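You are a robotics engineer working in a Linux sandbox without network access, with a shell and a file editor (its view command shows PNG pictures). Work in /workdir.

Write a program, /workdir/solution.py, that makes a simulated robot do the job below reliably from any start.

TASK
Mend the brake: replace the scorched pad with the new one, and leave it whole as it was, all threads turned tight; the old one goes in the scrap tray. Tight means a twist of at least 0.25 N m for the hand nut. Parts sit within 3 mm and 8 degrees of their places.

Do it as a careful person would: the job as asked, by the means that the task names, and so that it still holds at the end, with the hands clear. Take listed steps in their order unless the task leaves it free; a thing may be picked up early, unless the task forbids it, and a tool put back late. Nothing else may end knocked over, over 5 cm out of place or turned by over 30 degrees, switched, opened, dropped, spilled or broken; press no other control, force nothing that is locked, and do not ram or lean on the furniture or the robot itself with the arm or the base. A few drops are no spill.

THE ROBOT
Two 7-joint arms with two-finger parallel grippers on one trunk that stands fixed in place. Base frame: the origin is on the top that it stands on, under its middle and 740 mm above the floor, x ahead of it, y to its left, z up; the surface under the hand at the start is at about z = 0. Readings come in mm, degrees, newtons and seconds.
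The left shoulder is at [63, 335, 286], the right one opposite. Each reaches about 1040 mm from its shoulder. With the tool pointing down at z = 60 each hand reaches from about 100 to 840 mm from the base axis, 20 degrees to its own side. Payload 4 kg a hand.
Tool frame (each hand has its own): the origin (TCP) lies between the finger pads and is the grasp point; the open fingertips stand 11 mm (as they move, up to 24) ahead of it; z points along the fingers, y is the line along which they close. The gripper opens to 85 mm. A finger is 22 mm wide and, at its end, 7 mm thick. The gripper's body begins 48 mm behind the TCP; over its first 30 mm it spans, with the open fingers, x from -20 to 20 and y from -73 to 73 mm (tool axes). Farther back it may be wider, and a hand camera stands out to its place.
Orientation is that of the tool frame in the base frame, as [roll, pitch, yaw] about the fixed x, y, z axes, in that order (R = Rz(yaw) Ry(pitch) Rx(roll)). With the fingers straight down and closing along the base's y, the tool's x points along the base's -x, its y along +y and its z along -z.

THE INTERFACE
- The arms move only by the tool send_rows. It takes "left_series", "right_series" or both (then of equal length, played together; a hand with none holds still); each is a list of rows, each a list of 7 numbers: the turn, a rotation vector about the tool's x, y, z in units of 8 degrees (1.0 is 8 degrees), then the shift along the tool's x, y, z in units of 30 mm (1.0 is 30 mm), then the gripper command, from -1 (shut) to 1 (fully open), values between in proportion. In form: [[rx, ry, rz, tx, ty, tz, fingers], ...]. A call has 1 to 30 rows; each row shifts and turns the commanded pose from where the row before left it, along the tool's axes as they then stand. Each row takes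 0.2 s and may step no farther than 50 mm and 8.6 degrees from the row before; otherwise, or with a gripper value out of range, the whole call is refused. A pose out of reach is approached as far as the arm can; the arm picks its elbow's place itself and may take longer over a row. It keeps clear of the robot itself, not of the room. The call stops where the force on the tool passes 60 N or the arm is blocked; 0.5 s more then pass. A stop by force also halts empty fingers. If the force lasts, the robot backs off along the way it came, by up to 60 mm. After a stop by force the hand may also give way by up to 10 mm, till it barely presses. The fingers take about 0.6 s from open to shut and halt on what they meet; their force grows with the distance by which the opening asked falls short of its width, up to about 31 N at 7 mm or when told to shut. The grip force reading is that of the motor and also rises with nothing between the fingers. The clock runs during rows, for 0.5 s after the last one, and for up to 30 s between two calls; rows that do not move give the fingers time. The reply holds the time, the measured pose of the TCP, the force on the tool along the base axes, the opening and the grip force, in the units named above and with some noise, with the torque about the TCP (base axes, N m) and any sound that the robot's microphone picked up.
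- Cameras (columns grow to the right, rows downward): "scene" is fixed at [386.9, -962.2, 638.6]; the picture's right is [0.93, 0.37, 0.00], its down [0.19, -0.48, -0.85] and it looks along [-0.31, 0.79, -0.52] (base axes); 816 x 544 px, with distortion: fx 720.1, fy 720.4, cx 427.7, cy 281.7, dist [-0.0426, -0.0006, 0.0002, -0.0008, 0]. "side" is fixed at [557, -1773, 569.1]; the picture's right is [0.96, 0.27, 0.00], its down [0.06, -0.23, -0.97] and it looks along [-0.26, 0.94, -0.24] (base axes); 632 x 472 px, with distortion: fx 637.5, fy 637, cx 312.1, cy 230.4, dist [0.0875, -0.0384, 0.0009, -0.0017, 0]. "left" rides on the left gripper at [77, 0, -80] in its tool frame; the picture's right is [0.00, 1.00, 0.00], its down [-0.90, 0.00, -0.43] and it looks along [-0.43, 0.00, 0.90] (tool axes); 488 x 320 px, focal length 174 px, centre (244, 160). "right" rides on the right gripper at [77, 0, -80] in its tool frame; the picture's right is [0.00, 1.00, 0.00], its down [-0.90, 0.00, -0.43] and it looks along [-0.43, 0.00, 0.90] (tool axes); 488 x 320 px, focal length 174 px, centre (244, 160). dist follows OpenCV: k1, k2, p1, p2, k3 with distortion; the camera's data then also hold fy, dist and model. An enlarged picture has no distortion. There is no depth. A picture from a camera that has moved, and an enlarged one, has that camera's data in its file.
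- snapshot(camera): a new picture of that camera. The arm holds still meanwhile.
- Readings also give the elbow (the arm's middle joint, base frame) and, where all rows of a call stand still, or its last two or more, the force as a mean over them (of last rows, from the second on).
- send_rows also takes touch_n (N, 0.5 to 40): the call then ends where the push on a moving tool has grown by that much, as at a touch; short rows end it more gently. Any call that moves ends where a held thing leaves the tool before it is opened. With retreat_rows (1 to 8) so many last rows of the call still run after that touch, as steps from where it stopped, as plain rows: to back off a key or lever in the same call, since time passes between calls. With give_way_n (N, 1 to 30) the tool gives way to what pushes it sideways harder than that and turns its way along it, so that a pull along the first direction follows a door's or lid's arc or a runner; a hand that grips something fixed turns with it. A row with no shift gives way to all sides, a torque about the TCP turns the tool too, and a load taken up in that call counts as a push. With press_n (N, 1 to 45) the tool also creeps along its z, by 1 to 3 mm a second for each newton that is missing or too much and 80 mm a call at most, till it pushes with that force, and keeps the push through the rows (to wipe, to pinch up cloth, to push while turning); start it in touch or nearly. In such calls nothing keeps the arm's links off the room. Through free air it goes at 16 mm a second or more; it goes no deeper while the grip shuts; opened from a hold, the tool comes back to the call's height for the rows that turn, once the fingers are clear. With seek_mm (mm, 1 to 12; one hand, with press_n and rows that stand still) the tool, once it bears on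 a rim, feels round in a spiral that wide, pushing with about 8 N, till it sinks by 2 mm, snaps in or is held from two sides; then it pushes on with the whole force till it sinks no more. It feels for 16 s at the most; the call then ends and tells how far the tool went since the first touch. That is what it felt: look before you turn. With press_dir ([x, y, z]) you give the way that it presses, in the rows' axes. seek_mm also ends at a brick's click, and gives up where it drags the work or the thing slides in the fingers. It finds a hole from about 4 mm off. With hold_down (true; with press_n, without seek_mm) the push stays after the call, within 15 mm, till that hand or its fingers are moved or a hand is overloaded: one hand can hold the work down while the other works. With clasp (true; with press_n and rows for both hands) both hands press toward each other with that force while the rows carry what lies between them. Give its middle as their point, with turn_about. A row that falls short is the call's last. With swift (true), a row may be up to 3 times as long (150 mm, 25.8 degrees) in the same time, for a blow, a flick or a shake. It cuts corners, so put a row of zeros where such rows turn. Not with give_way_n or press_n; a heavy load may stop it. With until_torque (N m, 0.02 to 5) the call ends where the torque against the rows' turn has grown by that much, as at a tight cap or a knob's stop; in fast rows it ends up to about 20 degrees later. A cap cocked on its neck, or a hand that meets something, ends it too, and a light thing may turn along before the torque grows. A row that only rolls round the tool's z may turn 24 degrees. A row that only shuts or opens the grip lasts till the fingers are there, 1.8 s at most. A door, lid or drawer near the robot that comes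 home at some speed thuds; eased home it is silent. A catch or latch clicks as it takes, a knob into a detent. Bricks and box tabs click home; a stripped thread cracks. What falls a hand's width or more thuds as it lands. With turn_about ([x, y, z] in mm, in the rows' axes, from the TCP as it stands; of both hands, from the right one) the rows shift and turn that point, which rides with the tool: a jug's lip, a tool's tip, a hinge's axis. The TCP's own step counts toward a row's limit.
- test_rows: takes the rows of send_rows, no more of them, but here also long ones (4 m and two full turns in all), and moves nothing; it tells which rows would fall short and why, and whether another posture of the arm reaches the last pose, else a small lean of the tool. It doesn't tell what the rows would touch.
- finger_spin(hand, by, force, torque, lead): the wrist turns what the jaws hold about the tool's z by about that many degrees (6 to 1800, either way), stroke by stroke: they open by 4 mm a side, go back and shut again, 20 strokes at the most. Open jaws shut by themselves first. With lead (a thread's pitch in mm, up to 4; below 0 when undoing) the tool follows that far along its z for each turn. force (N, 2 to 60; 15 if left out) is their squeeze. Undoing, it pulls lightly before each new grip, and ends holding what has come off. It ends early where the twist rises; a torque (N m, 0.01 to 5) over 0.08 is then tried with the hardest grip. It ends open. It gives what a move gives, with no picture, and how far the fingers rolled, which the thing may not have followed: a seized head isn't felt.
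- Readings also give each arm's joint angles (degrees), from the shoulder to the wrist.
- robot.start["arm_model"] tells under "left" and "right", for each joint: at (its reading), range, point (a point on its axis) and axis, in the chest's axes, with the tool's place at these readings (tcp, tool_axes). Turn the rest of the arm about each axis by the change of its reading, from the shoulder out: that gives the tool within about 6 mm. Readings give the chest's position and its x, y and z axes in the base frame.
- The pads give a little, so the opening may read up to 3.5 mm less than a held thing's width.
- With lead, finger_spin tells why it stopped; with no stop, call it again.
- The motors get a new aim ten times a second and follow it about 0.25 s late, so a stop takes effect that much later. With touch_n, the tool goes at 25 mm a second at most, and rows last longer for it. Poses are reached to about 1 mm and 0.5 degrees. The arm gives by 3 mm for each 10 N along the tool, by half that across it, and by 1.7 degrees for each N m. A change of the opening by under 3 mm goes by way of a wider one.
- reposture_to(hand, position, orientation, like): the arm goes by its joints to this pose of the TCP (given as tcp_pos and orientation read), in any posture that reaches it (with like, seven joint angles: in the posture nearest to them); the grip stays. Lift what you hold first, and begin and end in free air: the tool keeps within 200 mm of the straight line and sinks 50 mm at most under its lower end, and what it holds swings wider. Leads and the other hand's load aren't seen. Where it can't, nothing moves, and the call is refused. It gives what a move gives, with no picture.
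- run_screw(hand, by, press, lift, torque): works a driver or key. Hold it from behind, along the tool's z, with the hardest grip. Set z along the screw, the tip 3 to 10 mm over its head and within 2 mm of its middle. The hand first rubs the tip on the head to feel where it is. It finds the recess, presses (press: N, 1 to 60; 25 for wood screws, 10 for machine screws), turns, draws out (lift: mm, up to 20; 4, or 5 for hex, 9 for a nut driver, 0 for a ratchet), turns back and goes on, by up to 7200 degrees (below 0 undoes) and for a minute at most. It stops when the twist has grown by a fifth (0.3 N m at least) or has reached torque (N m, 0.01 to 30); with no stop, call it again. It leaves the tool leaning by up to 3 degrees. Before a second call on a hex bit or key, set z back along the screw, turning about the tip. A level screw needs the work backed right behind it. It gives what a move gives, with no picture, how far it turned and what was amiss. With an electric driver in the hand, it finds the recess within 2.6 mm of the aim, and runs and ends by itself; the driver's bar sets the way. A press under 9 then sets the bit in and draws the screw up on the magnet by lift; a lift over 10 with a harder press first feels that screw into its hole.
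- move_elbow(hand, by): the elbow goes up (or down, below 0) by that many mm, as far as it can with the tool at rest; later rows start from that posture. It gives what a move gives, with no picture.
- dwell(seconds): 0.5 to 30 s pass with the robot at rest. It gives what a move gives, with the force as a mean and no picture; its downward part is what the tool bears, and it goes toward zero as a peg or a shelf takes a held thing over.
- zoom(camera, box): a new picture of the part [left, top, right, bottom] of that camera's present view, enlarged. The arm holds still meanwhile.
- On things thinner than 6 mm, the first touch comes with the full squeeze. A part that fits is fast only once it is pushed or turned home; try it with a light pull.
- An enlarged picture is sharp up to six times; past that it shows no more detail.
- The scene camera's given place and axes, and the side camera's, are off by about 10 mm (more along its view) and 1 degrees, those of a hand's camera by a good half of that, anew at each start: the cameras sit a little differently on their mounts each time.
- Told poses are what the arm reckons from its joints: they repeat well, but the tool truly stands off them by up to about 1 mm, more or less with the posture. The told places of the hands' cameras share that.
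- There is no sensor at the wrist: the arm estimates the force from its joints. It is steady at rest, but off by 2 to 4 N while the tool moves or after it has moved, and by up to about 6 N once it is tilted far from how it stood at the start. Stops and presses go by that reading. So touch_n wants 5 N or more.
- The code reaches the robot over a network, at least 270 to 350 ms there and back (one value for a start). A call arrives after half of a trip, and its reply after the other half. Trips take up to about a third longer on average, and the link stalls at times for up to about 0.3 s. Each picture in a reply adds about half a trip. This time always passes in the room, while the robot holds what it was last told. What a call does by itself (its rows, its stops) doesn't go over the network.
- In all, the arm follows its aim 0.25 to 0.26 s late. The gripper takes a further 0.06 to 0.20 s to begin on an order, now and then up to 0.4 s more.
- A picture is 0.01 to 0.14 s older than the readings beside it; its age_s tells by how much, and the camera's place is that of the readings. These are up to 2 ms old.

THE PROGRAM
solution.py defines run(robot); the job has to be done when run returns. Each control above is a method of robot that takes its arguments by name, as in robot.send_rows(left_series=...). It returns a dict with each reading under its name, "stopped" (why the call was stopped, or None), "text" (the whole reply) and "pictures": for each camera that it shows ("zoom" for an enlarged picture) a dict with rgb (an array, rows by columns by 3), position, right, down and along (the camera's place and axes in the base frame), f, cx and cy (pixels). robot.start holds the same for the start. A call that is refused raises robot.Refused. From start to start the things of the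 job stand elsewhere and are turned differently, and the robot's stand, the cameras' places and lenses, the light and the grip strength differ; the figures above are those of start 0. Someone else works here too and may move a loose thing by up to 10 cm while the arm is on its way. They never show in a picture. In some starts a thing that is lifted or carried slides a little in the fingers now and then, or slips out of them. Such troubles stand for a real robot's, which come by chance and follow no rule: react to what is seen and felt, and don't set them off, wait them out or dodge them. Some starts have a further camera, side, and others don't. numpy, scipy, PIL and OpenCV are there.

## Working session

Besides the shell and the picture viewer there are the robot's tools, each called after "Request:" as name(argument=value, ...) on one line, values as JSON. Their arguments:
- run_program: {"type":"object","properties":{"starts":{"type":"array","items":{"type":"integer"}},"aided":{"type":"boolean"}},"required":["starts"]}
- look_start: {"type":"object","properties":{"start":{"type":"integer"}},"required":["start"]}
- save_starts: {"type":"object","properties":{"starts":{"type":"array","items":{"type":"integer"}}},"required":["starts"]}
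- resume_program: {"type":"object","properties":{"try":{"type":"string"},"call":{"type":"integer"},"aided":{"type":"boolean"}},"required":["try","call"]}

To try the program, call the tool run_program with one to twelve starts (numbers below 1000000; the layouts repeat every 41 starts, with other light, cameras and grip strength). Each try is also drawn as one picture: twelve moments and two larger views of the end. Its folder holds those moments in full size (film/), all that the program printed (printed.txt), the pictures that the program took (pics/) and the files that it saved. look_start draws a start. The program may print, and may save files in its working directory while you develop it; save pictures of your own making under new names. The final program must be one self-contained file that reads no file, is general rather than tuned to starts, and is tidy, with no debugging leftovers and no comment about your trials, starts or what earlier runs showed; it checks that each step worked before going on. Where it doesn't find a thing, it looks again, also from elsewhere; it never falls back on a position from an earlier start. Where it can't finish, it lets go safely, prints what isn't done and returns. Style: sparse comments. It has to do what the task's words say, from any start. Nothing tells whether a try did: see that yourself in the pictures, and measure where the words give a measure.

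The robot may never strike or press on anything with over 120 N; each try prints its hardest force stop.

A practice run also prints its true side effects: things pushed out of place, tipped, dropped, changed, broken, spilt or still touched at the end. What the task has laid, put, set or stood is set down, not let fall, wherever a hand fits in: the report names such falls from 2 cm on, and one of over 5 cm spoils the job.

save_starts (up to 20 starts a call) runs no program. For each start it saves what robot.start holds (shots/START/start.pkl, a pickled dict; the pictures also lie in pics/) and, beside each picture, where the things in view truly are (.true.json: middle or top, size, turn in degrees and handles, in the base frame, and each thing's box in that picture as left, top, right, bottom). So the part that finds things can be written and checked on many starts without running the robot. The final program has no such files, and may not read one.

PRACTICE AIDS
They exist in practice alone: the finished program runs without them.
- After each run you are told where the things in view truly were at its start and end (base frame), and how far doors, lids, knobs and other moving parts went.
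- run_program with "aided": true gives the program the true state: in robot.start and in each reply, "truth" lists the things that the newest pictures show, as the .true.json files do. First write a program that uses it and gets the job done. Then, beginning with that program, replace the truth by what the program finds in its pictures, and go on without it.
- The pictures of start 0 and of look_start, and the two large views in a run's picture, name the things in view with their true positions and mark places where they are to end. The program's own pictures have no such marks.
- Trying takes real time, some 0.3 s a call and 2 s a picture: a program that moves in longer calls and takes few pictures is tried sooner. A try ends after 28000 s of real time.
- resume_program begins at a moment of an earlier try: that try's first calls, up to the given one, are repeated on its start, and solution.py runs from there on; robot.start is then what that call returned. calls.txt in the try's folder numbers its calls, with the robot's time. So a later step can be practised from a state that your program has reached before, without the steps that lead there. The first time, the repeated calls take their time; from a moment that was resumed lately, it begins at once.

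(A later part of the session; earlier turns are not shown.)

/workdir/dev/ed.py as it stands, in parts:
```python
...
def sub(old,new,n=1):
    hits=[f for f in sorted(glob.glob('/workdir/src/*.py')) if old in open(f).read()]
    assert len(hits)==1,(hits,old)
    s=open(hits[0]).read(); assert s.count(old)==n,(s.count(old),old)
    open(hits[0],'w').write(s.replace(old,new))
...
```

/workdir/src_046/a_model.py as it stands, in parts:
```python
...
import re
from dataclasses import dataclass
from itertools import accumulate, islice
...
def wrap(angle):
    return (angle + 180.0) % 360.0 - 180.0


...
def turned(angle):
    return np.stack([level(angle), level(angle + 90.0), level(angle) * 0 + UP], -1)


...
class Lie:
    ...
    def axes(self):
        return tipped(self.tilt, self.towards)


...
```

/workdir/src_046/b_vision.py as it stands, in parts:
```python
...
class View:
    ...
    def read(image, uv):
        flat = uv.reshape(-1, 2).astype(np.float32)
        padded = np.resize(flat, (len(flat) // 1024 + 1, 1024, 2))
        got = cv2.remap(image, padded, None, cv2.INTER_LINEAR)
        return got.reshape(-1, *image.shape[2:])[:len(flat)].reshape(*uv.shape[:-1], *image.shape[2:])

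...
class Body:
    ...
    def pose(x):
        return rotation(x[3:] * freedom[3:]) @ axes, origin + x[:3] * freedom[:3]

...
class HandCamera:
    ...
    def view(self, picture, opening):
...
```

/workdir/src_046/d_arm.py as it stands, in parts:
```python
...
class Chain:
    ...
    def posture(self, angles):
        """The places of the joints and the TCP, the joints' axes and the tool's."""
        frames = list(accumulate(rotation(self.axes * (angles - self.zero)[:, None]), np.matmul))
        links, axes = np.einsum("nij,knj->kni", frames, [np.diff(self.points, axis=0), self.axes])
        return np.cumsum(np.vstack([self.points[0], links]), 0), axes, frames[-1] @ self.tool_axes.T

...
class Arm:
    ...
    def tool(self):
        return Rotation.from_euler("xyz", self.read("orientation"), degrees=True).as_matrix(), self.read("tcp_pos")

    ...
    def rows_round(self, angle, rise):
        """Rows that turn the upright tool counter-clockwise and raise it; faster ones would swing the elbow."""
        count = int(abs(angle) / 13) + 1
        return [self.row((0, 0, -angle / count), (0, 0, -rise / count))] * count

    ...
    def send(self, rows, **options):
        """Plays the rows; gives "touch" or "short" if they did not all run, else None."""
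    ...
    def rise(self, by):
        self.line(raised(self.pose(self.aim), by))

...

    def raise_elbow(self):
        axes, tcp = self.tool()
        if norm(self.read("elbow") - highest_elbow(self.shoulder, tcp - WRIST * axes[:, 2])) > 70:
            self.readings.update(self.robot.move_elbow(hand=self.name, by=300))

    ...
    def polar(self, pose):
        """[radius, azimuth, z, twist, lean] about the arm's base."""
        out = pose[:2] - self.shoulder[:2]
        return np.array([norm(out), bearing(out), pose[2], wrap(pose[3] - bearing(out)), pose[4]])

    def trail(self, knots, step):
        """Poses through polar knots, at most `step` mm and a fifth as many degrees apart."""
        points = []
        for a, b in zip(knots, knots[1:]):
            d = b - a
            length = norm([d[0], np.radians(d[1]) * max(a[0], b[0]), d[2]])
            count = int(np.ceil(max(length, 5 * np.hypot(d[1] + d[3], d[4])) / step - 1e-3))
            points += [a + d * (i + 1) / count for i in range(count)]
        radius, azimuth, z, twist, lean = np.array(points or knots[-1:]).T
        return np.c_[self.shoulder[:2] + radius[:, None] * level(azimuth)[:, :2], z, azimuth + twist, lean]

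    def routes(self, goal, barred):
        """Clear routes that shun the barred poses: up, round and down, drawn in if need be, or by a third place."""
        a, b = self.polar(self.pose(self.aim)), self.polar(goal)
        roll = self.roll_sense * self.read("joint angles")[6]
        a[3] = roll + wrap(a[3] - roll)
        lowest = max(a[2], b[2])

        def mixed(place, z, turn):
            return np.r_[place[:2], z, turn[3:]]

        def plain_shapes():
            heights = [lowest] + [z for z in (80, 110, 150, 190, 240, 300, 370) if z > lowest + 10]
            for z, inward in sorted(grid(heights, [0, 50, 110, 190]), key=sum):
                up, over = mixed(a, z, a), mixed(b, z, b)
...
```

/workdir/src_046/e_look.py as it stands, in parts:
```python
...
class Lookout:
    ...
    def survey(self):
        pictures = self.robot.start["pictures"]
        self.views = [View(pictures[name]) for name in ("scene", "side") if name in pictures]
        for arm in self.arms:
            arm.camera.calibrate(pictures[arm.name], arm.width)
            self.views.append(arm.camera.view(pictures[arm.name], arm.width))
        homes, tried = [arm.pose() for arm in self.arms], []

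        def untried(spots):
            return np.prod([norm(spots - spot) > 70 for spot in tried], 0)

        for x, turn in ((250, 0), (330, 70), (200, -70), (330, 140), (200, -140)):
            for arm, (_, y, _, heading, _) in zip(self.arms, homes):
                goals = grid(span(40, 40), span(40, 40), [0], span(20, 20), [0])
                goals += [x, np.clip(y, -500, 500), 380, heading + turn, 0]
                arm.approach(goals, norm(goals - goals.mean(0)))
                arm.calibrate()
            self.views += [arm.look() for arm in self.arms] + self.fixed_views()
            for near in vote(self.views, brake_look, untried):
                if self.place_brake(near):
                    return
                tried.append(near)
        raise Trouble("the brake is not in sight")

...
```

```bash
cd /workdir/dev && cat ed.py && sed -n 1,30p ../src/a_model.py && cat > /tmp/e1.py <<'E'
from ed import *
sub('''    def raise_elbow(self):
''','''    def unwind(self):
        """Brings an arm whose shoulder or wrist is wound up into a plain posture."""
        _, azimuth, z, twist, _ = self.polar_now()
        if abs(twist) < 160 and abs(self.read("joint angles")[2]) < 60:
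            return
        plain = np.clip(twist, -140, 140)
        self.rise(max(380 - z, 0))
        self.send(self.rows_round(plain - twist, 0.0))
        like = [float(v) for v in (self.chain.axes[0, 2] * azimuth, 10, 0, 90, 0, 90, self.roll_sense * plain)]
        with suppress(self.robot.Refused):
            self.readings.update(self.robot.reposture_to(hand=self.name, position=self.read("tcp_pos").tolist(),
                                                         orientation=self.read("orientation").tolist(), like=like))
            self.aim = self.tool()

    def raise_elbow(self):
''')
sub('''    def trail(self, knots, step):
''','''    def polar_now(self):
        """The polar pose that the tool is told to hold, its twist counted the way that the wrist has turned."""
        here, roll = self.polar(self.pose(self.aim)), self.roll_sense * self.read("joint angles")[6]
        here[3] = roll + wrap(here[3] - roll)
        return here

    def trail(self, knots, step):
''')
sub('''        a, b = self.polar(self.pose(self.aim)), self.polar(goal)
        roll = self.roll_sense * self.read("joint angles")[6]
        a[3] = roll + wrap(a[3] - roll)
''','''        a, b = self.polar_now(), self.polar(goal)
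''')
sub('''            self.views.append(arm.camera.view(pictures[arm.name], arm.width))
''','''            self.views.append(arm.camera.view(pictures[arm.name], arm.width))
            arm.unwind()
''')
sub('''from dataclasses import''','''from contextlib import suppress
from dataclasses import''')
E
cp /tmp/e1.py ./e1.py && python e1.py && rm e1.py && cd .. && diff -r src src_046; grep -n "reposture\|def __getattr__\|move_elbow" src/z_dev.py; sed -n 1,174p src/z_dev.py | head -120
```

```text
import glob
def sub(old,new,n=1):
    hits=[f for f in sorted(glob.glob('/workdir/src/*.py')) if old in open(f).read()]
    assert len(hits)==1,(hits,old)
    s=open(hits[0]).read(); assert s.count(old)==n,(s.count(old),old)
    open(hits[0],'w').write(s.replace(old,new))
def block(first,nxt,new):
    """replace from `first` up to (not including) `nxt`; nxt None = to the end of file"""
    hits=[f for f in sorted(glob.glob('/workdir/src/*.py')) if first in open(f).read()]
    assert len(hits)==1,(hits,first)
    s=open(hits[0]).read(); assert s.count(first)==1
    a=s.index(first); b=len(s) if nxt is None else s.index(nxt,a+1)
    open(hits[0],'w').write(s[:a]+new+s[b:])
"""Replace the scorched pad of the coil feed brake.

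Lengths are in mm, angles in degrees. A tool pose is [x, y, z, heading, lean]: the heading is
where the hand's camera stands, the lean is about the closing line and raises that camera.
"""
import re
from dataclasses import dataclass
from itertools import accumulate, islice

import cv2
import numpy as np
from scipy import ndimage
from scipy.optimize import least_squares
from scipy.spatial.transform import Rotation

UP = np.array([0.0, 0.0, 1.0])
OPEN, SHUT = 85.0, 0.0


class Trouble(Exception):
    """A step did not work."""


class Blocked(Trouble):
    """An arm met something that it should not have."""


class NoWay(Trouble):
    """No route leads to where an arm is wanted."""

diff -r src/a_model.py src_046/a_model.py
7d6
< from contextlib import suppress
diff -r src/d_arm.py src_046/d_arm.py
218,231d217
<     def unwind(self):
<         """Brings an arm whose shoulder or wrist is wound up into a plain posture."""
<         _, azimuth, z, twist, _ = self.polar_now()
<         if abs(twist) < 160 and abs(self.read("joint angles")[2]) < 60:
<             return
<         plain = np.clip(twist, -140, 140)
<         self.rise(max(380 - z, 0))
<         self.send(self.rows_round(plain - twist, 0.0))
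<         like = [float(v) for v in (self.chain.axes[0, 2] * azimuth, 10, 0, 90, 0, 90, self.roll_sense * plain)]
<         with suppress(self.robot.Refused):
<             self.readings.update(self.robot.reposture_to(hand=self.name, position=self.read("tcp_pos").tolist(),
<                                                          orientation=self.read("orientation").tolist(), like=like))
<             self.aim = self.tool()
< 
287,292d272
<     def polar_now(self):
<         """The polar pose that the tool is told to hold, its twist counted the way that the wrist has turned."""
<         here, roll = self.polar(self.pose(self.aim)), self.roll_sense * self.read("joint angles")[6]
<         here[3] = roll + wrap(here[3] - roll)
<         return here
< 
306c286,288
<         a, b = self.polar_now(), self.polar(goal)
---
>         a, b = self.polar(self.pose(self.aim)), self.polar(goal)
>         roll = self.roll_sense * self.read("joint angles")[6]
>         a[3] = roll + wrap(a[3] - roll)
diff -r src/e_look.py src_046/e_look.py
78d77
<             arm.unwind()
130:    def __getattr__(self, name):
137:            if before and name in ("send_rows", "move_elbow"):


# ======== development only
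import traceback as _tb, pickle as _pickle, time as _time
np.set_printoptions(precision=1, suppress=True, linewidth=220)
_S = {"clock": 0, "n": 0, "truth": {}, "job": None, "met": [], "rec": [], "faults": []}
_FAULTS = __FAULTS__


def _fmt(a):
    if isinstance(a, Lie):
        return "%s tilt %.0f/%.0f" % (a.middle, a.tilt, a.towards)
    return "%.2f" % a if isinstance(a, (float, np.floating)) else a.name if isinstance(a, Part) else str(a)


def note(*a):
    _print("[%d %.0f]" % (_S["n"], _S["clock"]), *map(_fmt, a), file=_log, flush=True)


_print, _log = print, open("log.txt", "w")


def print(*a):
    note("PRINT", *a)
    _print("[%d]" % _S["n"], *[str(x)[-300:] for x in a])
    j = _S["job"]
    if j:
        names = lambda d: {p.name: (vars(v) if isinstance(v, Lie) else v) for p, v in d.items()}
        room = dict(vars(j.room), parts=names(j.room.parts), lost=names(j.room.lost), reserved=names(j.room.reserved))
        _pickle.dump(dict(room=room, readings={k: v for k, v in j.arm.readings.items() if k != "pictures"}, main=j.main.name, arm=j.arm.name, grasps=names(j.seat_grasps),
                          arms=[(a.opening, a.hold and dict(vars(a.hold), part=a.hold.part.name)) for a in j.arms]), open("state_%d.pkl" % _S["n"], "wb"))
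    e = __import__("sys").exc_info()[1]
    if e is not None and not isinstance(e, Trouble):
        note("TRACE", _tb.format_exc())


def _true(part):
    t = _S["truth"].get(part.name)
    return t and (t["centre"], t["tilt"], t["yaw"])


def _wrap(owner, name, after=None, before=None):
    f = owner[name] if isinstance(owner, dict) else getattr(owner, name)

    def g(*a, **k):
        if before:
            before(*a, **k)
        r = f(*a, **k)
        if after:
            after(r, *a, **k)
        return r
    if isinstance(owner, dict):
        owner[name] = g
    else:
        setattr(owner, name, g)


def _mets():
    m, _S["met"] = _S["met"], []
    return "met " + " ".join("%.2f" % v for v in m[:8])


def _keep(kind, views, part, arg, r):
    _S["rec"].append(dict(kind=kind, n=_S["n"], part=part.name, truth=_S["truth"].get(part.name), arg=arg, got=r and vars(r),
                          views=[dict(n=v._n, eye=v.eye, axes=v.axes, grey=v.grey, free=np.packbits(v.free > 0)) for v in views]))


_G = globals()
_wrap(View, "__init__", lambda r, v, p: setattr(v, "_n", p.get("_n", 0)))
_wrap(_G, "fit", lambda r, *a: _S["met"].append(r[2]) if len(a) > 5 and len(a[5]) > 3 else None)
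_wrap(_G, "evidence", lambda r, *a: _S["met"].extend(r))
_wrap(_G, "measure_shifted", lambda r, v, p, lie, half, *a: (note("shifted", p, lie.middle, half, "->", r, _mets(), "true", _true(p)),
                                                         _keep("shifted", [v], p, (vars(lie), half), r)), lambda *a: _mets())
_wrap(_G, "measure_tumbled", lambda r, v, p, m: (note("tumbled", p, len(m), "->", len(r), *r[:2], _mets(), "true", _true(p)),
                                                 _keep("tumbled", v, p, m.astype(np.float16), r and r[0])), lambda *a: _mets())
_wrap(_G, "align", lambda r, *a: note("align", *r))
_wrap(_G, "vote", lambda r, v, *a, **k: note("vote", len(v), [p[:2] for p in r]))
_wrap(HandCamera, "calibrate", lambda r, c, *a: note("mount", c.eye - HAND_CAMERA, _mets()), lambda *a: _mets())
_wrap(Lookout, "place_brake", lambda r, j, *a: note("room", j.room.brake, "leaflet", j.room.leaflet, "reach", j.room.reach))
_wrap(Lookout, "centre_on_nut", lambda r, j: note("centred", j.room.brake, j.main.camera.eye - HAND_CAMERA, _true(NUT)))
_wrap(Job, "achieve", None, lambda j, s, *a: note("STEP", s.__name__, *a))
_wrap(Job, "__init__", lambda r, j, robot: _S.update(job=j))
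_wrap(Arm, "feel_down", lambda r, a, h, *f, **k: note("felt", h, r, a.hold and a.hold.part, a.hold and a.held_middle()))
_wrap(Arm, "take_hold", lambda r, a, p, lie: (note("HOLD", a.name, p, a.hold.offset, a.hold.lean, a.width), _S.update(holds=_S.get("holds", []) + [p.name], rows=0)))
_wrap(Arm, "swung_out", lambda r, a, p: r and note("   SWUNG", len(r), "of", len(p), r[0]))
_wrap(Arm, "lose_hold", None, lambda a: note("DROP", a.hold.part, a.held_middle()))


def _elbow(r, h):
    j = _S["job"]
    if not j or j.room.brake is None:
        return ""
    a = [a for a in j.arms if a.name == h][0]
    e = np.array(r[h + "_elbow"])
    w = np.array(r[h + "_tcp_pos"]) - WRIST * Rotation.from_euler("xyz", r[h + "_orientation"], degrees=True).as_matrix()[:, 2]
    pts = np.vstack([np.linspace(a.shoulder, e, 10)[3:], np.linspace(e, w, 8)])
    gap = to_leaflet(pts, j.room.leaflet).min() - 48, j.room.before_wall(e) - 48, to_mast(pts).min() - 48
    return "EL %.0f %.0f %.0f" % gap if min(gap) < 60 else ""


class _Spy:
    def __init__(self, robot):
        self._r, self.start, self.Refused = robot, robot.start, robot.Refused
        key = tuple(np.round(robot.start["right_tcp_pos"][:2]).astype(int))
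        _S["faults"] = [list(f) for k, fs in _FAULTS.items() if norm(np.subtract(k, key)) < 2.5 for f in fs]

    def _fault(self, kw):
        """(part, n-th hold, rows into the carry, lean): opens the fingers for a moment."""
        job = _S["job"]
        hold = job and job.arm.hold
        if not hold or len(kw) > 1:
            return kw
        (side, rows), = kw.items()
        for f in _S["faults"]:
            if f[0] == hold.part.name and _S["holds"].count(f[0]) == f[1] and _S["rows"] + len(rows) > f[2]:
                _S["faults"].remove(f)
                k = max(f[2] - _S["rows"], 0)
                note("INJECT", f)
                tip = [[0, np.sign(f[3]), 0, 0, 0, 0, -1]] * int(abs(f[3]) / 8)
                back = [[0, -np.sign(f[3]), 0, 0, 0, 0, -1]] * len(tip)
```

```bash
cd /workdir && cat dev/faults.py && ./build.sh && sed -n 120,174p src/z_dev.py
```

```text
{}
2199 solution.py
                back = [[0, -np.sign(f[3]), 0, 0, 0, 0, -1]] * len(tip)
                loose = [[0, 0, 0, 0, 0, 0, (hold.part.width + 7) / 42.5 - 1]] + [[0] * 6 + [(hold.part.width + 7) / 42.5 - 1]] * 3
                for part in (rows[:k], tip, loose, [r[:6] + loose[0][6:] for r in back]):
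                    if part:
                        self._r.send_rows(**{side: part})
                        _S["n"] += 1
                return {side: [[0, 0, 0, 0, 0, 0, -1]]}
        _S["rows"] += len(rows)
        return kw

    def __getattr__(self, name):
        def call(**kw):
            if name == "send_rows":
                kw = self._fault(kw)
            before = _S["job"] and dict(_S["job"].arm.readings)
            aims = _S["job"] and {a.name: a.aim for a in _S["job"].arms}
            r = getattr(self._r, name)(**kw)
            if before and name in ("send_rows", "move_elbow"):
                h = kw.get("hand") or ("left" if "left_series" in kw else "right")
                _S.setdefault("moves", []).append(dict(n=_S["n"] + 1, name=name, hand=h, kw=kw, aim=aims[h], q0=before[h + "_joint angles"], q1=r[h + "_joint angles"],
                                                       e1=r[h + "_elbow"], p1=r[h + "_tcp_pos"], stopped=r["stopped"], short="out of reach" in r["text"], dt=r["clock"] - before["clock"]))
            _S["n"] += 1
            _S["clock"] = r.get("clock", _S["clock"])
            for p in r.get("pictures", {}).values():
                p["_n"] = _S["n"]
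            for t in r.get("truth", []):
                if "centre" in t:
                    old = _S["truth"].get(t["name"])
                    if old and t["name"] != "pad" and norm(np.subtract(old["centre"], t["centre"])) > 8 and max(old["foot_top_z"][0], t["foot_top_z"][0]) < 2:
                        note("MOVED", t["name"], old["centre"], t["centre"], "last seen", old["n"])
                    t["n"] = _S["n"]
                    _S["truth"][t["name"]] = t
            if name == "test_rows":
                if "fall short" in r["text"]:
                    note("   test:", r["text"][:170])
            elif name not in ("zoom", "snapshot"):
                h = kw.get("hand") or ("left" if "left_series" in kw else "right")
                extra = [l[:150] for l in r["text"].split("\n") if not l.startswith(("left_", "right_", "chest", "clock")) and "joints allow" not in l]
                opts = {k: v for k, v in kw.items() if not k.endswith("series") and k not in ("hand", "press_dir")}
                note("  ", name[:4], h[0], len(kw.get(h + "_series", [])), opts or "", r[h + "_tcp_pos"], np.array(r[h + "_orientation"]), "F", r[h + "_contact_force"],
                     "Tz", r[h + "_torque"][2], "w", r[h + "_gripper_width"], "q3", r[h + "_joint angles"][2], "q6", r[h + "_joint angles"][5], _elbow(r, h), extra or "")
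            return r
        return call


_run = run


def run(robot):
    try:
        _run(_Spy(robot))
    except Exception:
        print(_tb.format_exc())
    _pickle.dump(_S["rec"], open("rec.pkl", "wb"))
    _pickle.dump((robot.start["arm_model"], robot.start["chest position"], _S.get("moves")), open("moves.pkl", "wb"))
```

Request:
run_program(starts=[543,7,43,617,606,623,626,642])

```text
start 543: the program ran to its end; ended at 577 s after 239 calls; force stops 0; side effects: none; picture: runs/053_start543/film.png
truly, at the start (base frame, mm): new pad middle [30.0, -153.0, 10.0], turned 12.0 degrees; pad middle [188.0, -172.0, 32.0], turned -90.0 degrees; pad middle [188.0, -128.0, 32.0], turned -90.0 degrees; pad middle [150.0, -106.0, 32.0], turned -90.0 degrees; pad middle [112.0, -128.0, 32.0], turned -90.0 degrees; pressure plate middle [150.0, -150.0, 52.0], turned -90.0 degrees; brake spring middle [150.0, -150.0, 73.0], turned -90.0 degrees; thrust collar middle [150.0, -150.0, 88.0], turned -90.0 degrees; hand nut middle [150.0, -150.0, 102.0], turned -90.0 degrees; scrap tray top [210.0, -450.0, 4.0], turned -90.0 degrees; leaflet middle [405.0, -279.0, 133.0], turned -86.0 degrees; scrap tray middle [210.0, -450.0, 15.0], turned -90.0 degrees
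truly, at the end (base frame, mm): new pad middle [112.0, -171.0, 32.0], turned 0.0 degrees; pad middle [188.0, -172.0, 32.0], turned -90.0 degrees; pad middle [188.0, -128.0, 32.0], turned -90.0 degrees; pad middle [150.0, -106.0, 32.0], turned -90.0 degrees; pad middle [112.0, -128.0, 32.0], turned -90.0 degrees; pressure plate middle [150.0, -150.0, 52.0], turned -61.0 degrees; brake spring middle [150.0, -150.0, 73.0], turned -90.0 degrees; thrust collar middle [150.0, -150.0, 88.0], turned -90.0 degrees; hand nut middle [150.0, -150.0, 102.0], turned -38.0 degrees; scorched pad middle [209.0, -449.0, 14.0], turned -33.0 degrees; scrap tray top [210.0, -450.0, 4.0], turned -90.0 degrees; scrap tray middle [210.0, -450.0, 15.0], turned -90.0 degrees; leaflet middle [405.0, -279.0, 133.0], turned -86.0 degrees
[239] The brake is mended.

start 7: the program ran to its end; ended at 581 s after 236 calls; force stops 0; side effects: none; picture: runs/053_start7/film.png
truly, at the start (base frame, mm): new pad middle [363.0, 327.0, 10.0], turned 89.0 degrees; pad middle [255.0, 271.0, 32.0], turned -135.0 degrees; pad middle [243.0, 314.0, 32.0], turned -135.0 degrees; pad middle [201.0, 325.0, 32.0], turned -135.0 degrees; pressure plate middle [212.0, 283.0, 52.0], turned -135.0 degrees; brake spring middle [212.0, 283.0, 73.0], turned -135.0 degrees; thrust collar middle [212.0, 283.0, 88.0], turned -135.0 degrees; hand nut middle [212.0, 283.0, 102.0], turned -135.0 degrees; scrap tray top [131.0, 120.0, 4.0], turned 85.0 degrees; leaflet middle [466.0, 93.0, 133.0], turned -148.0 degrees
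truly, at the end (base frame, mm): new pad middle [170.0, 294.0, 32.0], turned 167.0 degrees; pad middle [255.0, 271.0, 32.0], turned -135.0 degrees; pad middle [243.0, 314.0, 32.0], turned -135.0 degrees; pad middle [201.0, 325.0, 32.0], turned -135.0 degrees; pressure plate middle [212.0, 283.0, 52.0], turned -90.0 degrees; brake spring middle [212.0, 283.0, 73.0], turned -129.0 degrees; thrust collar middle [212.0, 283.0, 88.0], turned -134.0 degrees; hand nut middle [212.0, 283.0, 102.0], turned -97.0 degrees; scorched pad middle [133.0, 124.0, 14.0], turned -124.0 degrees; scrap tray top [131.0, 120.0, 4.0], turned 85.0 degrees; scrap tray middle [131.0, 120.0, 15.0], turned 85.0 degrees; leaflet middle [466.0, 93.0, 133.0], turned -148.0 degrees
[236] The brake is mended.

start 43: the program ran to its end; ended at 615 s after 247 calls; force stops 0; side effects: none; picture: runs/053_start43/film.png
truly, at the start (base frame, mm): new pad middle [183.0, -79.0, 10.0], turned -158.0 degrees; pad middle [150.0, 6.0, 32.0], turned -90.0 degrees; pad middle [188.0, 72.0, 32.0], turned -90.0 degrees; pad middle [150.0, 94.0, 32.0], turned -90.0 degrees; pad middle [112.0, 72.0, 32.0], turned -90.0 degrees; pressure plate middle [150.0, 50.0, 52.0], turned -90.0 degrees; brake spring middle [150.0, 50.0, 73.0], turned -90.0 degrees; thrust collar middle [150.0, 50.0, 88.0], turned -90.0 degrees; hand nut middle [150.0, 50.0, 102.0], turned -90.0 degrees; leaflet middle [476.0, -12.0, 133.0], turned -102.0 degrees; scrap tray middle [210.0, -250.0, 15.0], turned -90.0 degrees
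truly, at the end (base frame, mm): new pad middle [112.0, 28.0, 32.0], turned 168.0 degrees; pad middle [150.0, 6.0, 32.0], turned -90.0 degrees; pad middle [188.0, 28.0, 32.0], turned -90.0 degrees; pad middle [188.0, 72.0, 32.0], turned -90.0 degrees; pad middle [150.0, 94.0, 32.0], turned -90.0 degrees; pad middle [112.0, 72.0, 32.0], turned -90.0 degrees; pressure plate middle [150.0, 50.0, 52.0], turned 30.0 degrees; brake spring middle [150.0, 49.0, 73.0], turned -93.0 degrees; thrust collar middle [150.0, 50.0, 88.0], turned -87.0 degrees; hand nut middle [150.0, 50.0, 102.0], turned -48.0 degrees; scorched pad middle [209.0, -250.0, 14.0], turned -103.0 degrees; scrap tray top [210.0, -250.0, 4.0], turned -90.0 degrees; scrap tray middle [210.0, -250.0, 15.0], turned -90.0 degrees; leaflet middle [476.0, -12.0, 133.0], turned -102.0 degrees
[247] The brake is mended.

start 617: the program ran to its end; ended at 543 s after 237 calls; force stops 0; side effects: none; picture: runs/053_start617/film.png
truly, at the start (base frame, mm): new pad middle [183.0, -79.0, 10.0], turned -158.0 degrees; pad middle [150.0, 6.0, 32.0], turned -90.0 degrees; pad middle [188.0, 28.0, 32.0], turned -90.0 degrees; pressure plate middle [150.0, 50.0, 52.0], turned -90.0 degrees; brake spring middle [150.0, 50.0, 73.0], turned -90.0 degrees; thrust collar middle [150.0, 50.0, 88.0], turned -90.0 degrees; hand nut middle [150.0, 50.0, 102.0], turned -90.0 degrees; scorched pad middle [112.0, 28.0, 32.0], turned -90.0 degrees; scrap tray top [210.0, -250.0, 4.0], turned -90.0 degrees; leaflet middle [476.0, -12.0, 133.0], turned -102.0 degrees; scrap tray middle [210.0, -250.0, 15.0], turned -90.0 degrees
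truly, at the end (base frame, mm): new pad middle [112.0, 28.0, 32.0], turned 168.0 degrees; pad middle [150.0, 6.0, 32.0], turned -90.0 degrees; pad middle [188.0, 28.0, 32.0], turned -90.0 degrees; pressure plate middle [150.0, 50.0, 52.0], turned 0.0 degrees; brake spring middle [150.0, 50.0, 73.0], turned -90.0 degrees; thrust collar middle [150.0, 50.0, 88.0], turned -89.0 degrees; hand nut middle [150.0, 50.0, 102.0], turned -45.0 degrees; scorched pad middle [212.0, -256.0, 14.0], turned -101.0 degrees; scrap tray top [210.0, -250.0, 4.0], turned -90.0 degrees; scrap tray middle [210.0, -250.0, 15.0], turned -90.0 degrees; leaflet middle [476.0, -12.0, 133.0], turned -102.0 degrees
[237] The brake is mended.

start 606: the program ran to its end; ended at 707 s after 296 calls; force stops 0; side effects: none; picture: runs/053_start606/film.png
truly, at the start (base frame, mm): new pad middle [262.0, -450.0, 10.0], turned 23.0 degrees; pad middle [172.0, -243.0, 32.0], turned -45.0 degrees; pad middle [110.0, -181.0, 32.0], turned -45.0 degrees; pad middle [99.0, -224.0, 32.0], turned -45.0 degrees; pressure plate middle [141.0, -212.0, 52.0], turned -45.0 degrees; brake spring middle [141.0, -212.0, 73.0], turned -45.0 degrees; thrust collar middle [141.0, -212.0, 88.0], turned -45.0 degrees; hand nut middle [141.0, -212.0, 102.0], turned -45.0 degrees; scorched pad middle [130.0, -255.0, 32.0], turned -45.0 degrees; scrap tray top [316.0, -330.0, 4.0], turned -159.0 degrees; leaflet middle [383.0, 27.0, 133.0], turned -52.0 degrees; scrap tray middle [316.0, -330.0, 15.0], turned -159.0 degrees
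truly, at the end (base frame, mm): new pad middle [130.0, -254.0, 32.0], turned 7.0 degrees; pad middle [172.0, -243.0, 32.0], turned -45.0 degrees; pad middle [110.0, -181.0, 32.0], turned -45.0 degrees; pad middle [99.0, -223.0, 32.0], turned -45.0 degrees; pressure plate middle [141.0, -212.0, 52.0], turned -59.0 degrees; brake spring middle [142.0, -213.0, 73.0], turned -47.0 degrees; thrust collar middle [141.0, -212.0, 88.0], turned 24.0 degrees; hand nut middle [141.0, -212.0, 102.0], turned -31.0 degrees; scorched pad middle [309.0, -333.0, 14.0], turned -41.0 degrees; scrap tray top [316.0, -330.0, 4.0], turned -159.0 degrees; scrap tray middle [316.0, -330.0, 15.0], turned -159.0 degrees; leaflet middle [383.0, 27.0, 133.0], turned -52.0 degrees
[112] Setback: the brake spring did not come up with the hand.
[141] Setback: the pressure plate does not come to rest there.
[144] Setback: the pressure plate slipped out of the fingers.
[296] The brake is mended.

start 623: the program ran to its end; ended at 585 s after 252 calls; force stops 0; side effects: none; picture: runs/053_start623/film.png
truly, at the start (base frame, mm): new pad middle [3.0, -109.0, 10.0], turned 116.0 degrees; pad middle [150.0, 6.0, 32.0], turned -90.0 degrees; pad middle [150.0, 94.0, 32.0], turned -90.0 degrees; pad middle [112.0, 72.0, 32.0], turned -90.0 degrees; pressure plate middle [150.0, 50.0, 52.0], turned -90.0 degrees; brake spring middle [150.0, 50.0, 73.0], turned -90.0 degrees; thrust collar middle [150.0, 50.0, 88.0], turned -90.0 degrees; hand nut middle [150.0, 50.0, 102.0], turned -90.0 degrees; scorched pad middle [112.0, 28.0, 32.0], turned -90.0 degrees; scrap tray top [113.0, -116.0, 4.0], turned -173.0 degrees; leaflet middle [490.0, 19.0, 133.0], turned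 -85.0 degrees; scrap tray middle [113.0, -116.0, 15.0], turned -173.0 degrees
truly, at the end (base frame, mm): new pad middle [112.0, 28.0, 32.0], turned -98.0 degrees; pad middle [150.0, 6.0, 32.0], turned -90.0 degrees; pad middle [150.0, 94.0, 32.0], turned -90.0 degrees; pad middle [112.0, 72.0, 32.0], turned -90.0 degrees; pressure plate middle [150.0, 50.0, 52.0], turned 1.0 degrees; brake spring middle [149.0, 50.0, 73.0], turned -90.0 degrees; thrust collar middle [150.0, 50.0, 88.0], turned -87.0 degrees; hand nut middle [150.0, 50.0, 102.0], turned -37.0 degrees; scorched pad middle [117.0, -112.0, 14.0], turned -42.0 degrees; scrap tray top [113.0, -116.0, 4.0], turned -173.0 degrees; scrap tray middle [113.0, -116.0, 15.0], turned -173.0 degrees; leaflet middle [490.0, 19.0, 133.0], turned -85.0 degrees
[252] The brake is mended.

start 626: the program ran to its end; ended at 642 s after 256 calls; force stops 0; side effects: none; picture: runs/053_start626/film.png
truly, at the start (base frame, mm): new pad middle [176.0, -457.0, 10.0], turned 138.0 degrees; pad middle [208.0, -279.0, 32.0], turned -45.0 degrees; pad middle [219.0, -236.0, 32.0], turned -45.0 degrees; pad middle [146.0, -216.0, 32.0], turned -45.0 degrees; pad middle [134.0, -259.0, 32.0], turned -45.0 degrees; pressure plate middle [177.0, -248.0, 52.0], turned -45.0 degrees; brake spring middle [177.0, -248.0, 73.0], turned -45.0 degrees; thrust collar middle [177.0, -248.0, 88.0], turned -45.0 degrees; hand nut middle [177.0, -248.0, 102.0], turned -45.0 degrees; scorched pad middle [165.0, -290.0, 32.0], turned -45.0 degrees; scrap tray top [308.0, -368.0, 4.0], turned 25.0 degrees; scrap tray middle [308.0, -368.0, 15.0], turned 25.0 degrees; leaflet middle [421.0, -115.0, 133.0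], turned -57.0 degrees
truly, at the end (base frame, mm): new pad middle [165.0, -291.0, 32.0], turned 148.0 degrees; pad middle [208.0, -279.0, 32.0], turned -45.0 degrees; pad middle [219.0, -236.0, 32.0], turned -45.0 degrees; pad middle [145.0, -217.0, 32.0], turned -45.0 degrees; pad middle [134.0, -259.0, 32.0], turned -45.0 degrees; pressure plate middle [177.0, -247.0, 52.0], turned -33.0 degrees; brake spring middle [177.0, -248.0, 73.0], turned -45.0 degrees; thrust collar middle [177.0, -248.0, 88.0], turned -48.0 degrees; hand nut middle [177.0, -248.0, 102.0], turned 2.0 degrees; scorched pad middle [306.0, -370.0, 14.0], turned -32.0 degrees; scrap tray top [308.0, -368.0, 4.0], turned 25.0 degrees; scrap tray middle [308.0, -368.0, 15.0], turned 25.0 degrees; leaflet middle [421.0, -115.0, 133.0], turned -57.0 degrees
[256] The brake is mended.

start 642: the program ran to its end; ended at 588 s after 239 calls; force stops 0; side effects: none; picture: runs/053_start642/film.png
truly, at the start (base frame, mm): new pad middle [215.0, -124.0, 10.0], turned -84.0 degrees; pad middle [117.0, -134.0, 32.0], turned -45.0 degrees; pad middle [75.0, -146.0, 32.0], turned -45.0 degrees; pad middle [64.0, -188.0, 32.0], turned -45.0 degrees; pressure plate middle [106.0, -177.0, 52.0], turned -45.0 degrees; brake spring middle [106.0, -177.0, 73.0], turned -45.0 degrees; thrust collar middle [106.0, -177.0, 88.0], turned -45.0 degrees; hand nut middle [106.0, -177.0, 102.0], turned -45.0 degrees; scrap tray top [254.0, -420.0, 4.0], turned -26.0 degrees; leaflet middle [385.0, -16.0, 133.0], turned -62.0 degrees; scrap tray middle [254.0, -420.0, 15.0], turned -26.0 degrees
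truly, at the end (base frame, mm): new pad middle [95.0, -219.0, 32.0], turned -74.0 degrees; pad middle [137.0, -208.0, 32.0], turned -45.0 degrees; pad middle [118.0, -134.0, 32.0], turned -45.0 degrees; pad middle [75.0, -146.0, 32.0], turned -45.0 degrees; pad middle [63.0, -188.0, 32.0], turned -49.0 degrees; pressure plate middle [106.0, -177.0, 52.0], turned -59.0 degrees; brake spring middle [107.0, -177.0, 73.0], turned -30.0 degrees; thrust collar middle [106.0, -177.0, 88.0], turned -45.0 degrees; hand nut middle [106.0, -177.0, 102.0], turned 6.0 degrees; scorched pad middle [257.0, -412.0, 14.0], turned -57.0 degrees; scrap tray top [254.0, -420.0, 4.0], turned -26.0 degrees; scrap tray middle [254.0, -420.0, 15.0], turned -26.0 degrees; leaflet middle [385.0, -16.0, 133.0], turned -62.0 degrees
[239] The brake is mended.
```

```bash
cd /workdir && for s in 543 7 43 617 606 623; do echo == $s; head -9 runs/053_start$s/log.txt | cut -c1-220; done; echo; dev/L 053_start606 105 175 230
```

```text
== 543
[0 0] STEP survey
[0 0] mount [  6.    0.3 -11.1] met 0.97
[0 0] mount [-3.3 -7.9 -1.5] met 0.91
[1 2]    send r 5  [377.1, -391.3, 380.0] [ 180.     0.1 -179.9] F [-1.4, -0.6, -0.1] Tz 0.02 w 85.10 q3 63.80 q6 104.00  
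[2 4]    send r 4  [377.0, -391.0, 379.4] [-179.8   -0.1  129.2] F [-0.1, -1.5, 1.0] Tz -0.04 w 85.10 q3 73.60 q6 94.70  
[3 10]    repo r 0 {'position': [377.0, -391.0, 379.4], 'orientation': [-179.8, -0.1, 129.2], 'like': [-10.881502202744947, 10.0, 0.0, 90.0, 0.0, 90.0, 140.0]} [376.9, -391.5, 379.5] [-179.9   -0.1  129.4] F [-0.6, -2.1,
[5 13]    send l 7  [249.4, -56.5, 380.3] [180.    0.  179.9] F [0.1, -0.2, 0.2] Tz -0.02 w 85.10 q3 -2.70 q6 89.90  
[6 13] mount [  5.6   0.4 -11.2] met 0.83
[8 16]    send r 5  [250.1, -390.6, 379.9] [179.9   0.2 129.4] F [-1.8, -2.1, 0.9] Tz 0.02 w 85.10 q3 7.70 q6 89.70  
== 7
[0 0] STEP survey
[0 0] mount [-13.5  -0.3  11.1] met 0.97
[1 2]    send l 4  [377.8, 390.8, 380.0] [179.9   0.2 179.9] F [-0.2, -1.3, -0.5] Tz -0.26 w 85.10 q3 -66.50 q6 103.10  
[2 4]    send l 3  [378.2, 391.3, 380.3] [179.8   0.1 150.8] F [0.5, 0.4, 0.2] Tz -0.15 w 85.10 q3 -73.10 q6 97.60  
[3 9]    repo l 0 {'position': [378.2, 391.3, 380.3], 'orientation': [179.8, 0.1, 150.8], 'like': [-10.910919083103057, 10.0, 0.0, 90.0, 0.0, 90.0, -140.0]} [378.2, 391.1, 380.4] [-179.9    0.1  150.9] F [1.0, -1.3, -0.8
[3 9] mount [  0.6   4.  -13.3] met 1.00
[5 12]    send l 5  [250.0, 391.8, 379.4] [179.5   0.1 150.8] F [0.7, -0.5, -0.6] Tz -0.17 w 85.10 q3 -9.50 q6 89.50  
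[6 12] mount [-13.5  -0.2  11.3] met 0.88
[8 15]    send r 5  [249.6, 72.6, 380.2] [-180.     0.1 -179.9] F [0.0, 3.2, 1.0] Tz 0.09 w 85.10 q3 -4.10 q6 90.70  
== 43
[0 0] STEP survey
[0 0] mount [-2.9 -0.3  6.5] met 0.86
[1 2]    send l 2  [423.7, 179.0, 380.4] [180.    0.1 180. ] F [-0.6, 0.0, 0.1] Tz -0.05 w 85.20 q3 -62.50 q6 90.80  
[2 3]    send l 2  [423.5, 178.9, 380.3] [ 179.9    0.  -162.3] F [0.7, 0.2, -0.1] Tz 0.01 w 85.20 q3 -57.80 q6 90.40  
[3 6]    repo l 0 {'position': [423.5, 178.9, 380.3], 'orientation': [179.9, 0.0, -162.3], 'like': [22.631059246691166, 10.0, 0.0, 90.0, 0.0, 90.0, 140.0]} [423.4, 178.8, 380.4] [ 179.7    0.1 -162.5] F [0.3, 1.2, 0.1] T
[3 6] mount [-0.9  0.2 -5.7] met 0.98
[4 9]    send r 5  [481.3, -253.8, 380.9] [-180.     0.1  179.9] F [1.0, -0.1, -1.8] Tz -0.04 w 85.20 q3 -76.70 q6 97.50  
[5 10]    send r 3  [481.2, -253.1, 380.4] [-179.8    0.1  150.3] F [-0.8, 0.1, 0.5] Tz 0.02 w 85.20 q3 -68.00 q6 95.20  
[6 14]    repo r 0 {'position': [481.2, -253.1, 380.4], 'orientation': [-179.8, 0.1, 150.3], 'like': [10.262963596465077, 10.0, 0.0, 90.0, 0.0, 90.0, 140.0]} [481.1, -253.4, 380.5] [-179.8   -0.1  150.1] F [0.4, 0.3, -1.
== 617
[0 0] STEP survey
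[0 0] mount [0.7 0.5 5.4] met 0.92
[0 0] mount [ 1.7 -0.6  1.2] met 0.88
[1 2]    send r 3  [471.2, -269.7, 379.7] [ 179.9    0.1 -180. ] F [-1.0, -0.5, -1.3] Tz 0.03 w 85.20 q3 -75.40 q6 95.50  
[2 4]    send r 3  [471.5, -269.8, 380.6] [-179.8    0.1  148.1] F [0.4, -1.5, -1.1] Tz 0.02 w 85.20 q3 -65.90 q6 93.60  
[3 7]    repo r 0 {'position': [471.5, -269.8, 380.6], 'orientation': [-179.8, 0.1, 148.1], 'like': [8.330633843267954, 10.0, 0.0, 90.0, 0.0, 90.0, 140.0]} [471.1, -269.5, 380.3] [-179.8    0.   148.2] F [-0.8, -2.6, -0.
[5 10]    send l 6  [249.8, 168.9, 379.4] [180.    0.1 180. ] F [0.7, -1.3, -1.0] Tz 0.03 w 85.20 q3 -40.40 q6 88.60  
[6 10] mount [ 0.3 -0.1  5.1] met 0.82
[8 13]    send r 7  [250.2, -269.1, 379.9] [-179.9    0.1  148.2] F [-0.3, -3.8, 0.2] Tz -0.02 w 85.20 q3 -8.00 q6 89.90  
== 606
[0 0] STEP survey
[0 0] mount [6.5 5.8 3.6] met 0.92
[0 0] mount [ 7.5 -5.7 -7.7] met 0.90
[1 2]    send r 4  [372.3, -441.2, 379.9] [ 180.     0.1 -180. ] F [-0.2, -0.9, -1.0] Tz -0.20 w 85.20 q3 97.40 q6 89.10  
[2 4]    send r 2  [371.9, -441.7, 380.2] [-180.     0.1 -159.5] F [0.6, 0.1, 0.0] Tz -0.06 w 85.20 q3 91.70 q6 87.90  
[3 9]    repo r 0 {'position': [371.9, -441.7, 380.2], 'orientation': [-180.0, 0.1, -159.5], 'like': [-19.535076498515764, 10.0, 0.0, 90.0, 0.0, 90.0, -140.0]} [371.7, -442.2, 379.9] [ 179.9    0.3 -159.5] F [1.0, -1.0, 
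[5 12]    send l 7  [249.9, -7.0, 380.1] [-179.9    0.1  180. ] F [0.6, -1.5, -0.4] Tz 0.11 w 85.20 q3 -7.90 q6 87.90  
[6 12] mount [5.7 3.9 2.8] met 0.83
[8 15]    send r 5  [249.2, -442.2, 380.2] [-180.     0.  -159.5] F [0.6, -0.6, -0.1] Tz -0.16 w 85.20 q3 10.90 q6 89.00  
== 623
[0 0] STEP survey
[0 0] mount [-2.  -0.1  3.3] met 0.89
[1 3]    send l 7  [495.6, 222.0, 381.1] [180.    0.  179.9] F [0.0, -0.3, -0.7] Tz -0.02 w 85.20 q3 -49.10 q6 93.60  
[2 4]    send l 3  [495.4, 222.3, 380.7] [ 179.8   -0.1 -153.9] F [-0.5, -0.8, -0.8] Tz -0.04 w 85.20 q3 -42.80 q6 93.10  
[3 6]    repo l 0 {'position': [495.4, 222.3, 380.7], 'orientation': [179.8, -0.1, -153.9], 'like': [13.844288154023191, 10.0, 0.0, 90.0, 0.0, 90.0, 140.0]} [495.3, 222.3, 381.0] [ 179.8   -0.2 -154. ] F [-0.2, -1.3, -0.
[3 6] mount [ 3.9  2.  -8. ] met 0.98
[5 10]    send l 8  [249.4, 221.9, 379.1] [ 180.    -0.1 -153.8] F [0.7, 0.1, 1.1] Tz 0.00 w 85.20 q3 -13.10 q6 88.90  
[6 10] mount [-2.  -1.   3.4] met 0.93
[8 12]    send r 5  [249.2, -105.7, 379.7] [ 180.     0.2 -179.9] F [0.8, 0.6, -0.8] Tz -0.14 w 85.20 q3 -27.90 q6 86.80  

[105 260] shifted thrust collar [ 300.8 -172.2 5. ] 20 -> [ 300.6 -172.5 5. ] tilt 0/0 met 0.73 1.00 true None
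[105 260] STEP take_off brake spring
[107 263] send l 9 [140.7, -212.2, 145.6] [179.9 0. 60.1] F [-0.5, -1.6, -0.1] w 50.40 
[108 267] send l 14 {'touch_n': 8.0} [140.7, -211.6, 89.4] [180. 0. 60.1] F [0.1, 0.6, 2.0] w 50.40 
[108 267] felt 89.64 -0.24 None None
[109 268] send l 1 [141.0, -212.4, 89.3] [179.9 0. 60.1] F [-0.1, 1.4, 1.3] w 33.10 
[109 268] HOLD left brake spring [ 0.1 -0. 16.3] 0.00 33.10
[110 272] send l 12 {'touch_n': 22} [141.0, -212.1, 124.5] [180. 0. 60.1] F [-1.1, -0.3, -2.1] w 9.20 ["stopped in row 12 (left hand): touch
[111 273] send l 1 [141.0, -212.1, 124.6] [180. 0. 60.1] F [-0.4, -0.6, -1.9] w 49.70 
[112 275] send l 2 [141.1, -212.2, 146.2] [179.9 0.1 60.1] F [0.2, -0.6, -0.6] w 49.70 
[112 275] PRINT Setback: the brake spring did not come up with the hand.
[114 278] send l 12 [140.3, -11.4, 300.7] [179.7 -0.2 0.1] F [-0.3, -1.5, -0.3] w 49.70 
[115 278] vote 1 [array([ 108., -276.]), array([ 324., -276.])]
[117 282] send l 8 [67.6, -156.7, 189.6] [-179.7 -0.1 -29.7] F [-0.3, -0.2, 0.7] w 49.70 
[120 287] send l 16 [228.0, -276.0, 190.2] [-180. 0.3 -90. ] F [0.7, 1.1, -0.2] w 49.70 
[121 287] tumbled brake spring 6075 -> 7 [ 141. -212.2 74.5] tilt 0/0 [ 141.6 -212.5 73.8] tilt 0/0 met 0.81 1.00 0.50 0.85 0.80 1.00 0.54 0.89 true None
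[123 294] send l 8 [140.5, -212.2, 145.8] [-179.9 0. -45. ] F [0.4, 0.0, 0.1] w 49.70 
[124 297] send l 15 {'touch_n': 8.0} [141.0, -212.1, 89.9] [-179.9 0. -45. ] F [-0.5, -0.9, 1.8] w 49.70 
[124 297] felt 89.64 0.26 None None
[125 299] send l 1 [140.9, -212.1, 90.3] [-179.9 -0.1 -45. ] F [-0.6, -0.8, 1.4] w 33.50 
[125 299] HOLD left brake spring [ 0. 0. 17.3] 0.00 33.50
[126 303] send l 12 {'touch_n': 22} [140.7, -212.3, 147.2] [-179.9 -0.1 -45. ] F [0.6, -0.8, -1.7] w 33.50 
[128 306] send l 8 [190.8, -52.3, 66.3] [-179.9 -0.1 -45. ] F [0.4, 0.0, 0.0] w 33.50 
[129 309] send l 14 {'touch_n': 7} [190.5, -51.7, 27.4] [-179.9 -0.1 -45. ] F [0.0, -0.2, 2.8] w 33.50 ["stopped in row 13 (left hand): touch
[129 309] felt 13.30 14.10 brake spring [190.5 -51.7 10.1]
[130 311] send l 1 [190.6, -51.8, 27.4] [-179.9 -0.1 -45. ] F [-0.2, -0.3, 2.3] w 50.40 
[131 313] send l 3 [191.0, -52.1, 64.9] [-179.9 -0.1 -45. ] F [0.7, 1.1, -1.1] w 50.40 
[132 313] shifted brake spring [190.5 -51.7 10. ] 20 -> [189.6 -51.3 10. ] tilt 0/0 met 0.62 1.00 true None
[132 313] STEP take_off pressure plate
[134 316] send l 8 [140.6, -212.4, 148.4] [-179.7 0. -45. ] F [0.2, 1.5, 1.4] w 53.60 
[135 321] send l 20 {'touch_n': 8.0} [140.3, -212.2, 72.0] [-179.9 0. -45. ] F [-0.7, -0.6, 1.4] w 53.60 
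[135 321] felt 72.31 -0.31 None None
[136 323] send l 1 [140.5, -212.2, 72.5] [-179.9 -0.1 -45. ] F [-0.7, -0.1, 0.7] w 36.00 
[136 323] HOLD left pressure plate [ 0.2 -0. 20. ] 0.00 36.00
[137 327] send l 16 {'touch_n': 22} [140.6, -212.1, 149.8] [-179.9 -0.1 -45. ] F [0.9, 0.1, -5.9] w 36.00 
[139 335] send l 14 [-29.0, -142.2, 68.2] [-179.9 0.2 -74.8] F [-0.4, -1.5, -3.5] w 36.00 EL 203 298 53 
[140 338] send l 13 {'touch_n': 7} [-29.1, -142.1, 38.2] [-179.9 0.2 -74.8] F [0.7, -0.5, -4.6] w 36.00 EL 203 313 51 ["stopped in row 10 (left hand): touch
[140 338] felt 16.50 21.70 pressure plate [ -29. -142.2 18.2]
[141 339] send l 3 [-29.3, -142.0, 67.7] [-179.9 0.2 -74.8] F [0.1, -0.7, -6.9] w 36.00 EL 203 299 53 
[141 339] PRINT Setback: the pressure plate does not come to rest there.
[143 344] send l 3 [-59.6, -222.9, 71.5] [-179.8 0.2 -74.8] F [-0.5, 0.2, -1.4] w 0.00 ['stopped in row 3 (left hand): the held thing left the tool; 
[143 344] DROP pressure plate [ -59.5 -223. 51.5]
[144 346] send l 1 [-59.5, -223.1, 70.5] [-179.8 0.2 -74.8] F [-0.2, -0.3, -0.4] w 53.20 
[144 346] PRINT Setback: the pressure plate slipped out of the fingers.
[146 349] send l 8 [-60.0, -262.7, 300.1] [-180. 0.1 -90. ] F [-1.3, 0.8, 0.2] w 53.20 
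[147 349] vote 1 [array([ -60., -222.])]
[149 354] send l 15 [-20.0, -142.3, 190.1] [179.8 0.1 179.9] F [-0.3, 0.7, 1.2] w 53.20 
[151 356] move l 0 {'by': 300} [-20.1, -142.1, 189.8] [179.9 0. 179.9] F [0.6, -0.6, -0.6] w 53.20 ['left hand out of reach, approached as far as the arm can: row 1']
[153 361] send l 16 [60.2, -141.8, 190.1] [-179.8 0.1 -60.1] F [0.1, -1.3, 0.0] w 53.20 
[154 361] tumbled pressure plate 4809 -> 10 [ -59.7 -222.7 10.1] tilt 0/0 [ -59.6 -222.7 10.1] tilt 0/0 met 0.77 1.00 0.70 1.00 0.77 1.00 0.71 1.00 true None
[154 361] STEP find_scorched_pad
[156 367] send l 5 [141.0, -172.2, 164.0] [-179.8 0.2 -29.9] F [0.6, 0.2, 1.1] w 53.20 
[157 367] align [ 141.1 -212.8 15. ] 0.86
[157 367] STEP scrap
[159 373] send l 17 [130.8, -252.8, 94.2] [-179.9 5.9 70.9] F [0.5, -1.1, 0.6] w 39.30 
[160 376] send l 10 {'touch_n': 8.0} [130.7, -252.9, 55.2] [-179.9 5.9 70.9] F [0.3, -1.0, 1.5] w 39.30 
[160 376] felt 56.00 -0.80 None None
[161 377] send l 1 [130.7, -253.0, 55.5] [-179.9 6. 70.9] F [0.3, -1.3, 1.3] w 27.90 
[161 377] HOLD left scorched pad [ 0.5 -0. 23.6] -6.00 27.90
[162 380] send l 8 {'touch_n': 22} [130.7, -253.0, 93.4] [-179.9 6. 70.9] F [-0.3, -0.2, -1.3] w 27.90 
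[163 382] move l 0 {'by': 300} [130.6, -252.9, 93.4] [-179.9 6. 70.9] F [-0.8, -0.3, -1.2] w 27.90 ['left hand out of reach, approached as far as the arm can: row 1']
[165 384] send l 7 [309.3, -331.7, 104.6] [180. 6. 75.] F [-0.4, 0.2, -0.3] w 27.90 
[166 384] vote 1 [array([ 300., -336.]), array([ 366., -312.])]
[166 384] align [ 316.4 -330.7 20.7] 0.98
[166 384] align [ 343.1 -320.6 20.9] 0.51
[166 384] align [ 313.5 -331.8 20.5] 0.68
[167 390] send l 21 {'touch_n': 7} [308.9, -331.5, 37.5] [179.9 6. 75. ] F [-0.3, -0.7, -0.1] w 27.90 ["stopped in row 20 (left hand): touch
[167 390] felt 23.50 14.00 scorched pad [ 308.4 -333.4 14. ]
[168 392] send l 1 [308.9, -331.5, 37.2] [180. 5.9 75. ] F [-0.3, -0.6, -0.3] w 39.30 
[169 394] send l 5 [309.3, -331.2, 104.6] [179.9 5.9 75. ] F [0.5, -0.5, -0.4] w 39.30 
[170 394] shifted scorched pad [ 308.4 -333.4 14. ] 20 -> [ 308.3 -333.7 14. ] tilt 0/0 met 0.75 0.99 true None
[170 394] STEP put_in new pad
[172 402] send l 27 [260.2, -444.5, 73.0] [179.8 -18.2 -74.8] F [0.8, -0.4, -0.2] w 39.60 
[173 402] shifted new pad [ 261.5 -450. 10. ] 12.00 -> [ 261.6 -450.9 10. ] tilt 0/0 met 0.61 1.00 true None
[174 404] send l 1 [259.2, -443.5, 69.3] [179.8 -17.9 -74.8] F [2.0, -1.1, -0.3] w 39.30 
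[175 406] send l 10 {'touch_n': 8.0} [259.1, -443.6, 30.7] [179.8 -17.9 -74.9] F [1.0, -0.8, 1.1] w 39.30 
[175 406] felt 32.95 -2.25 None None
```

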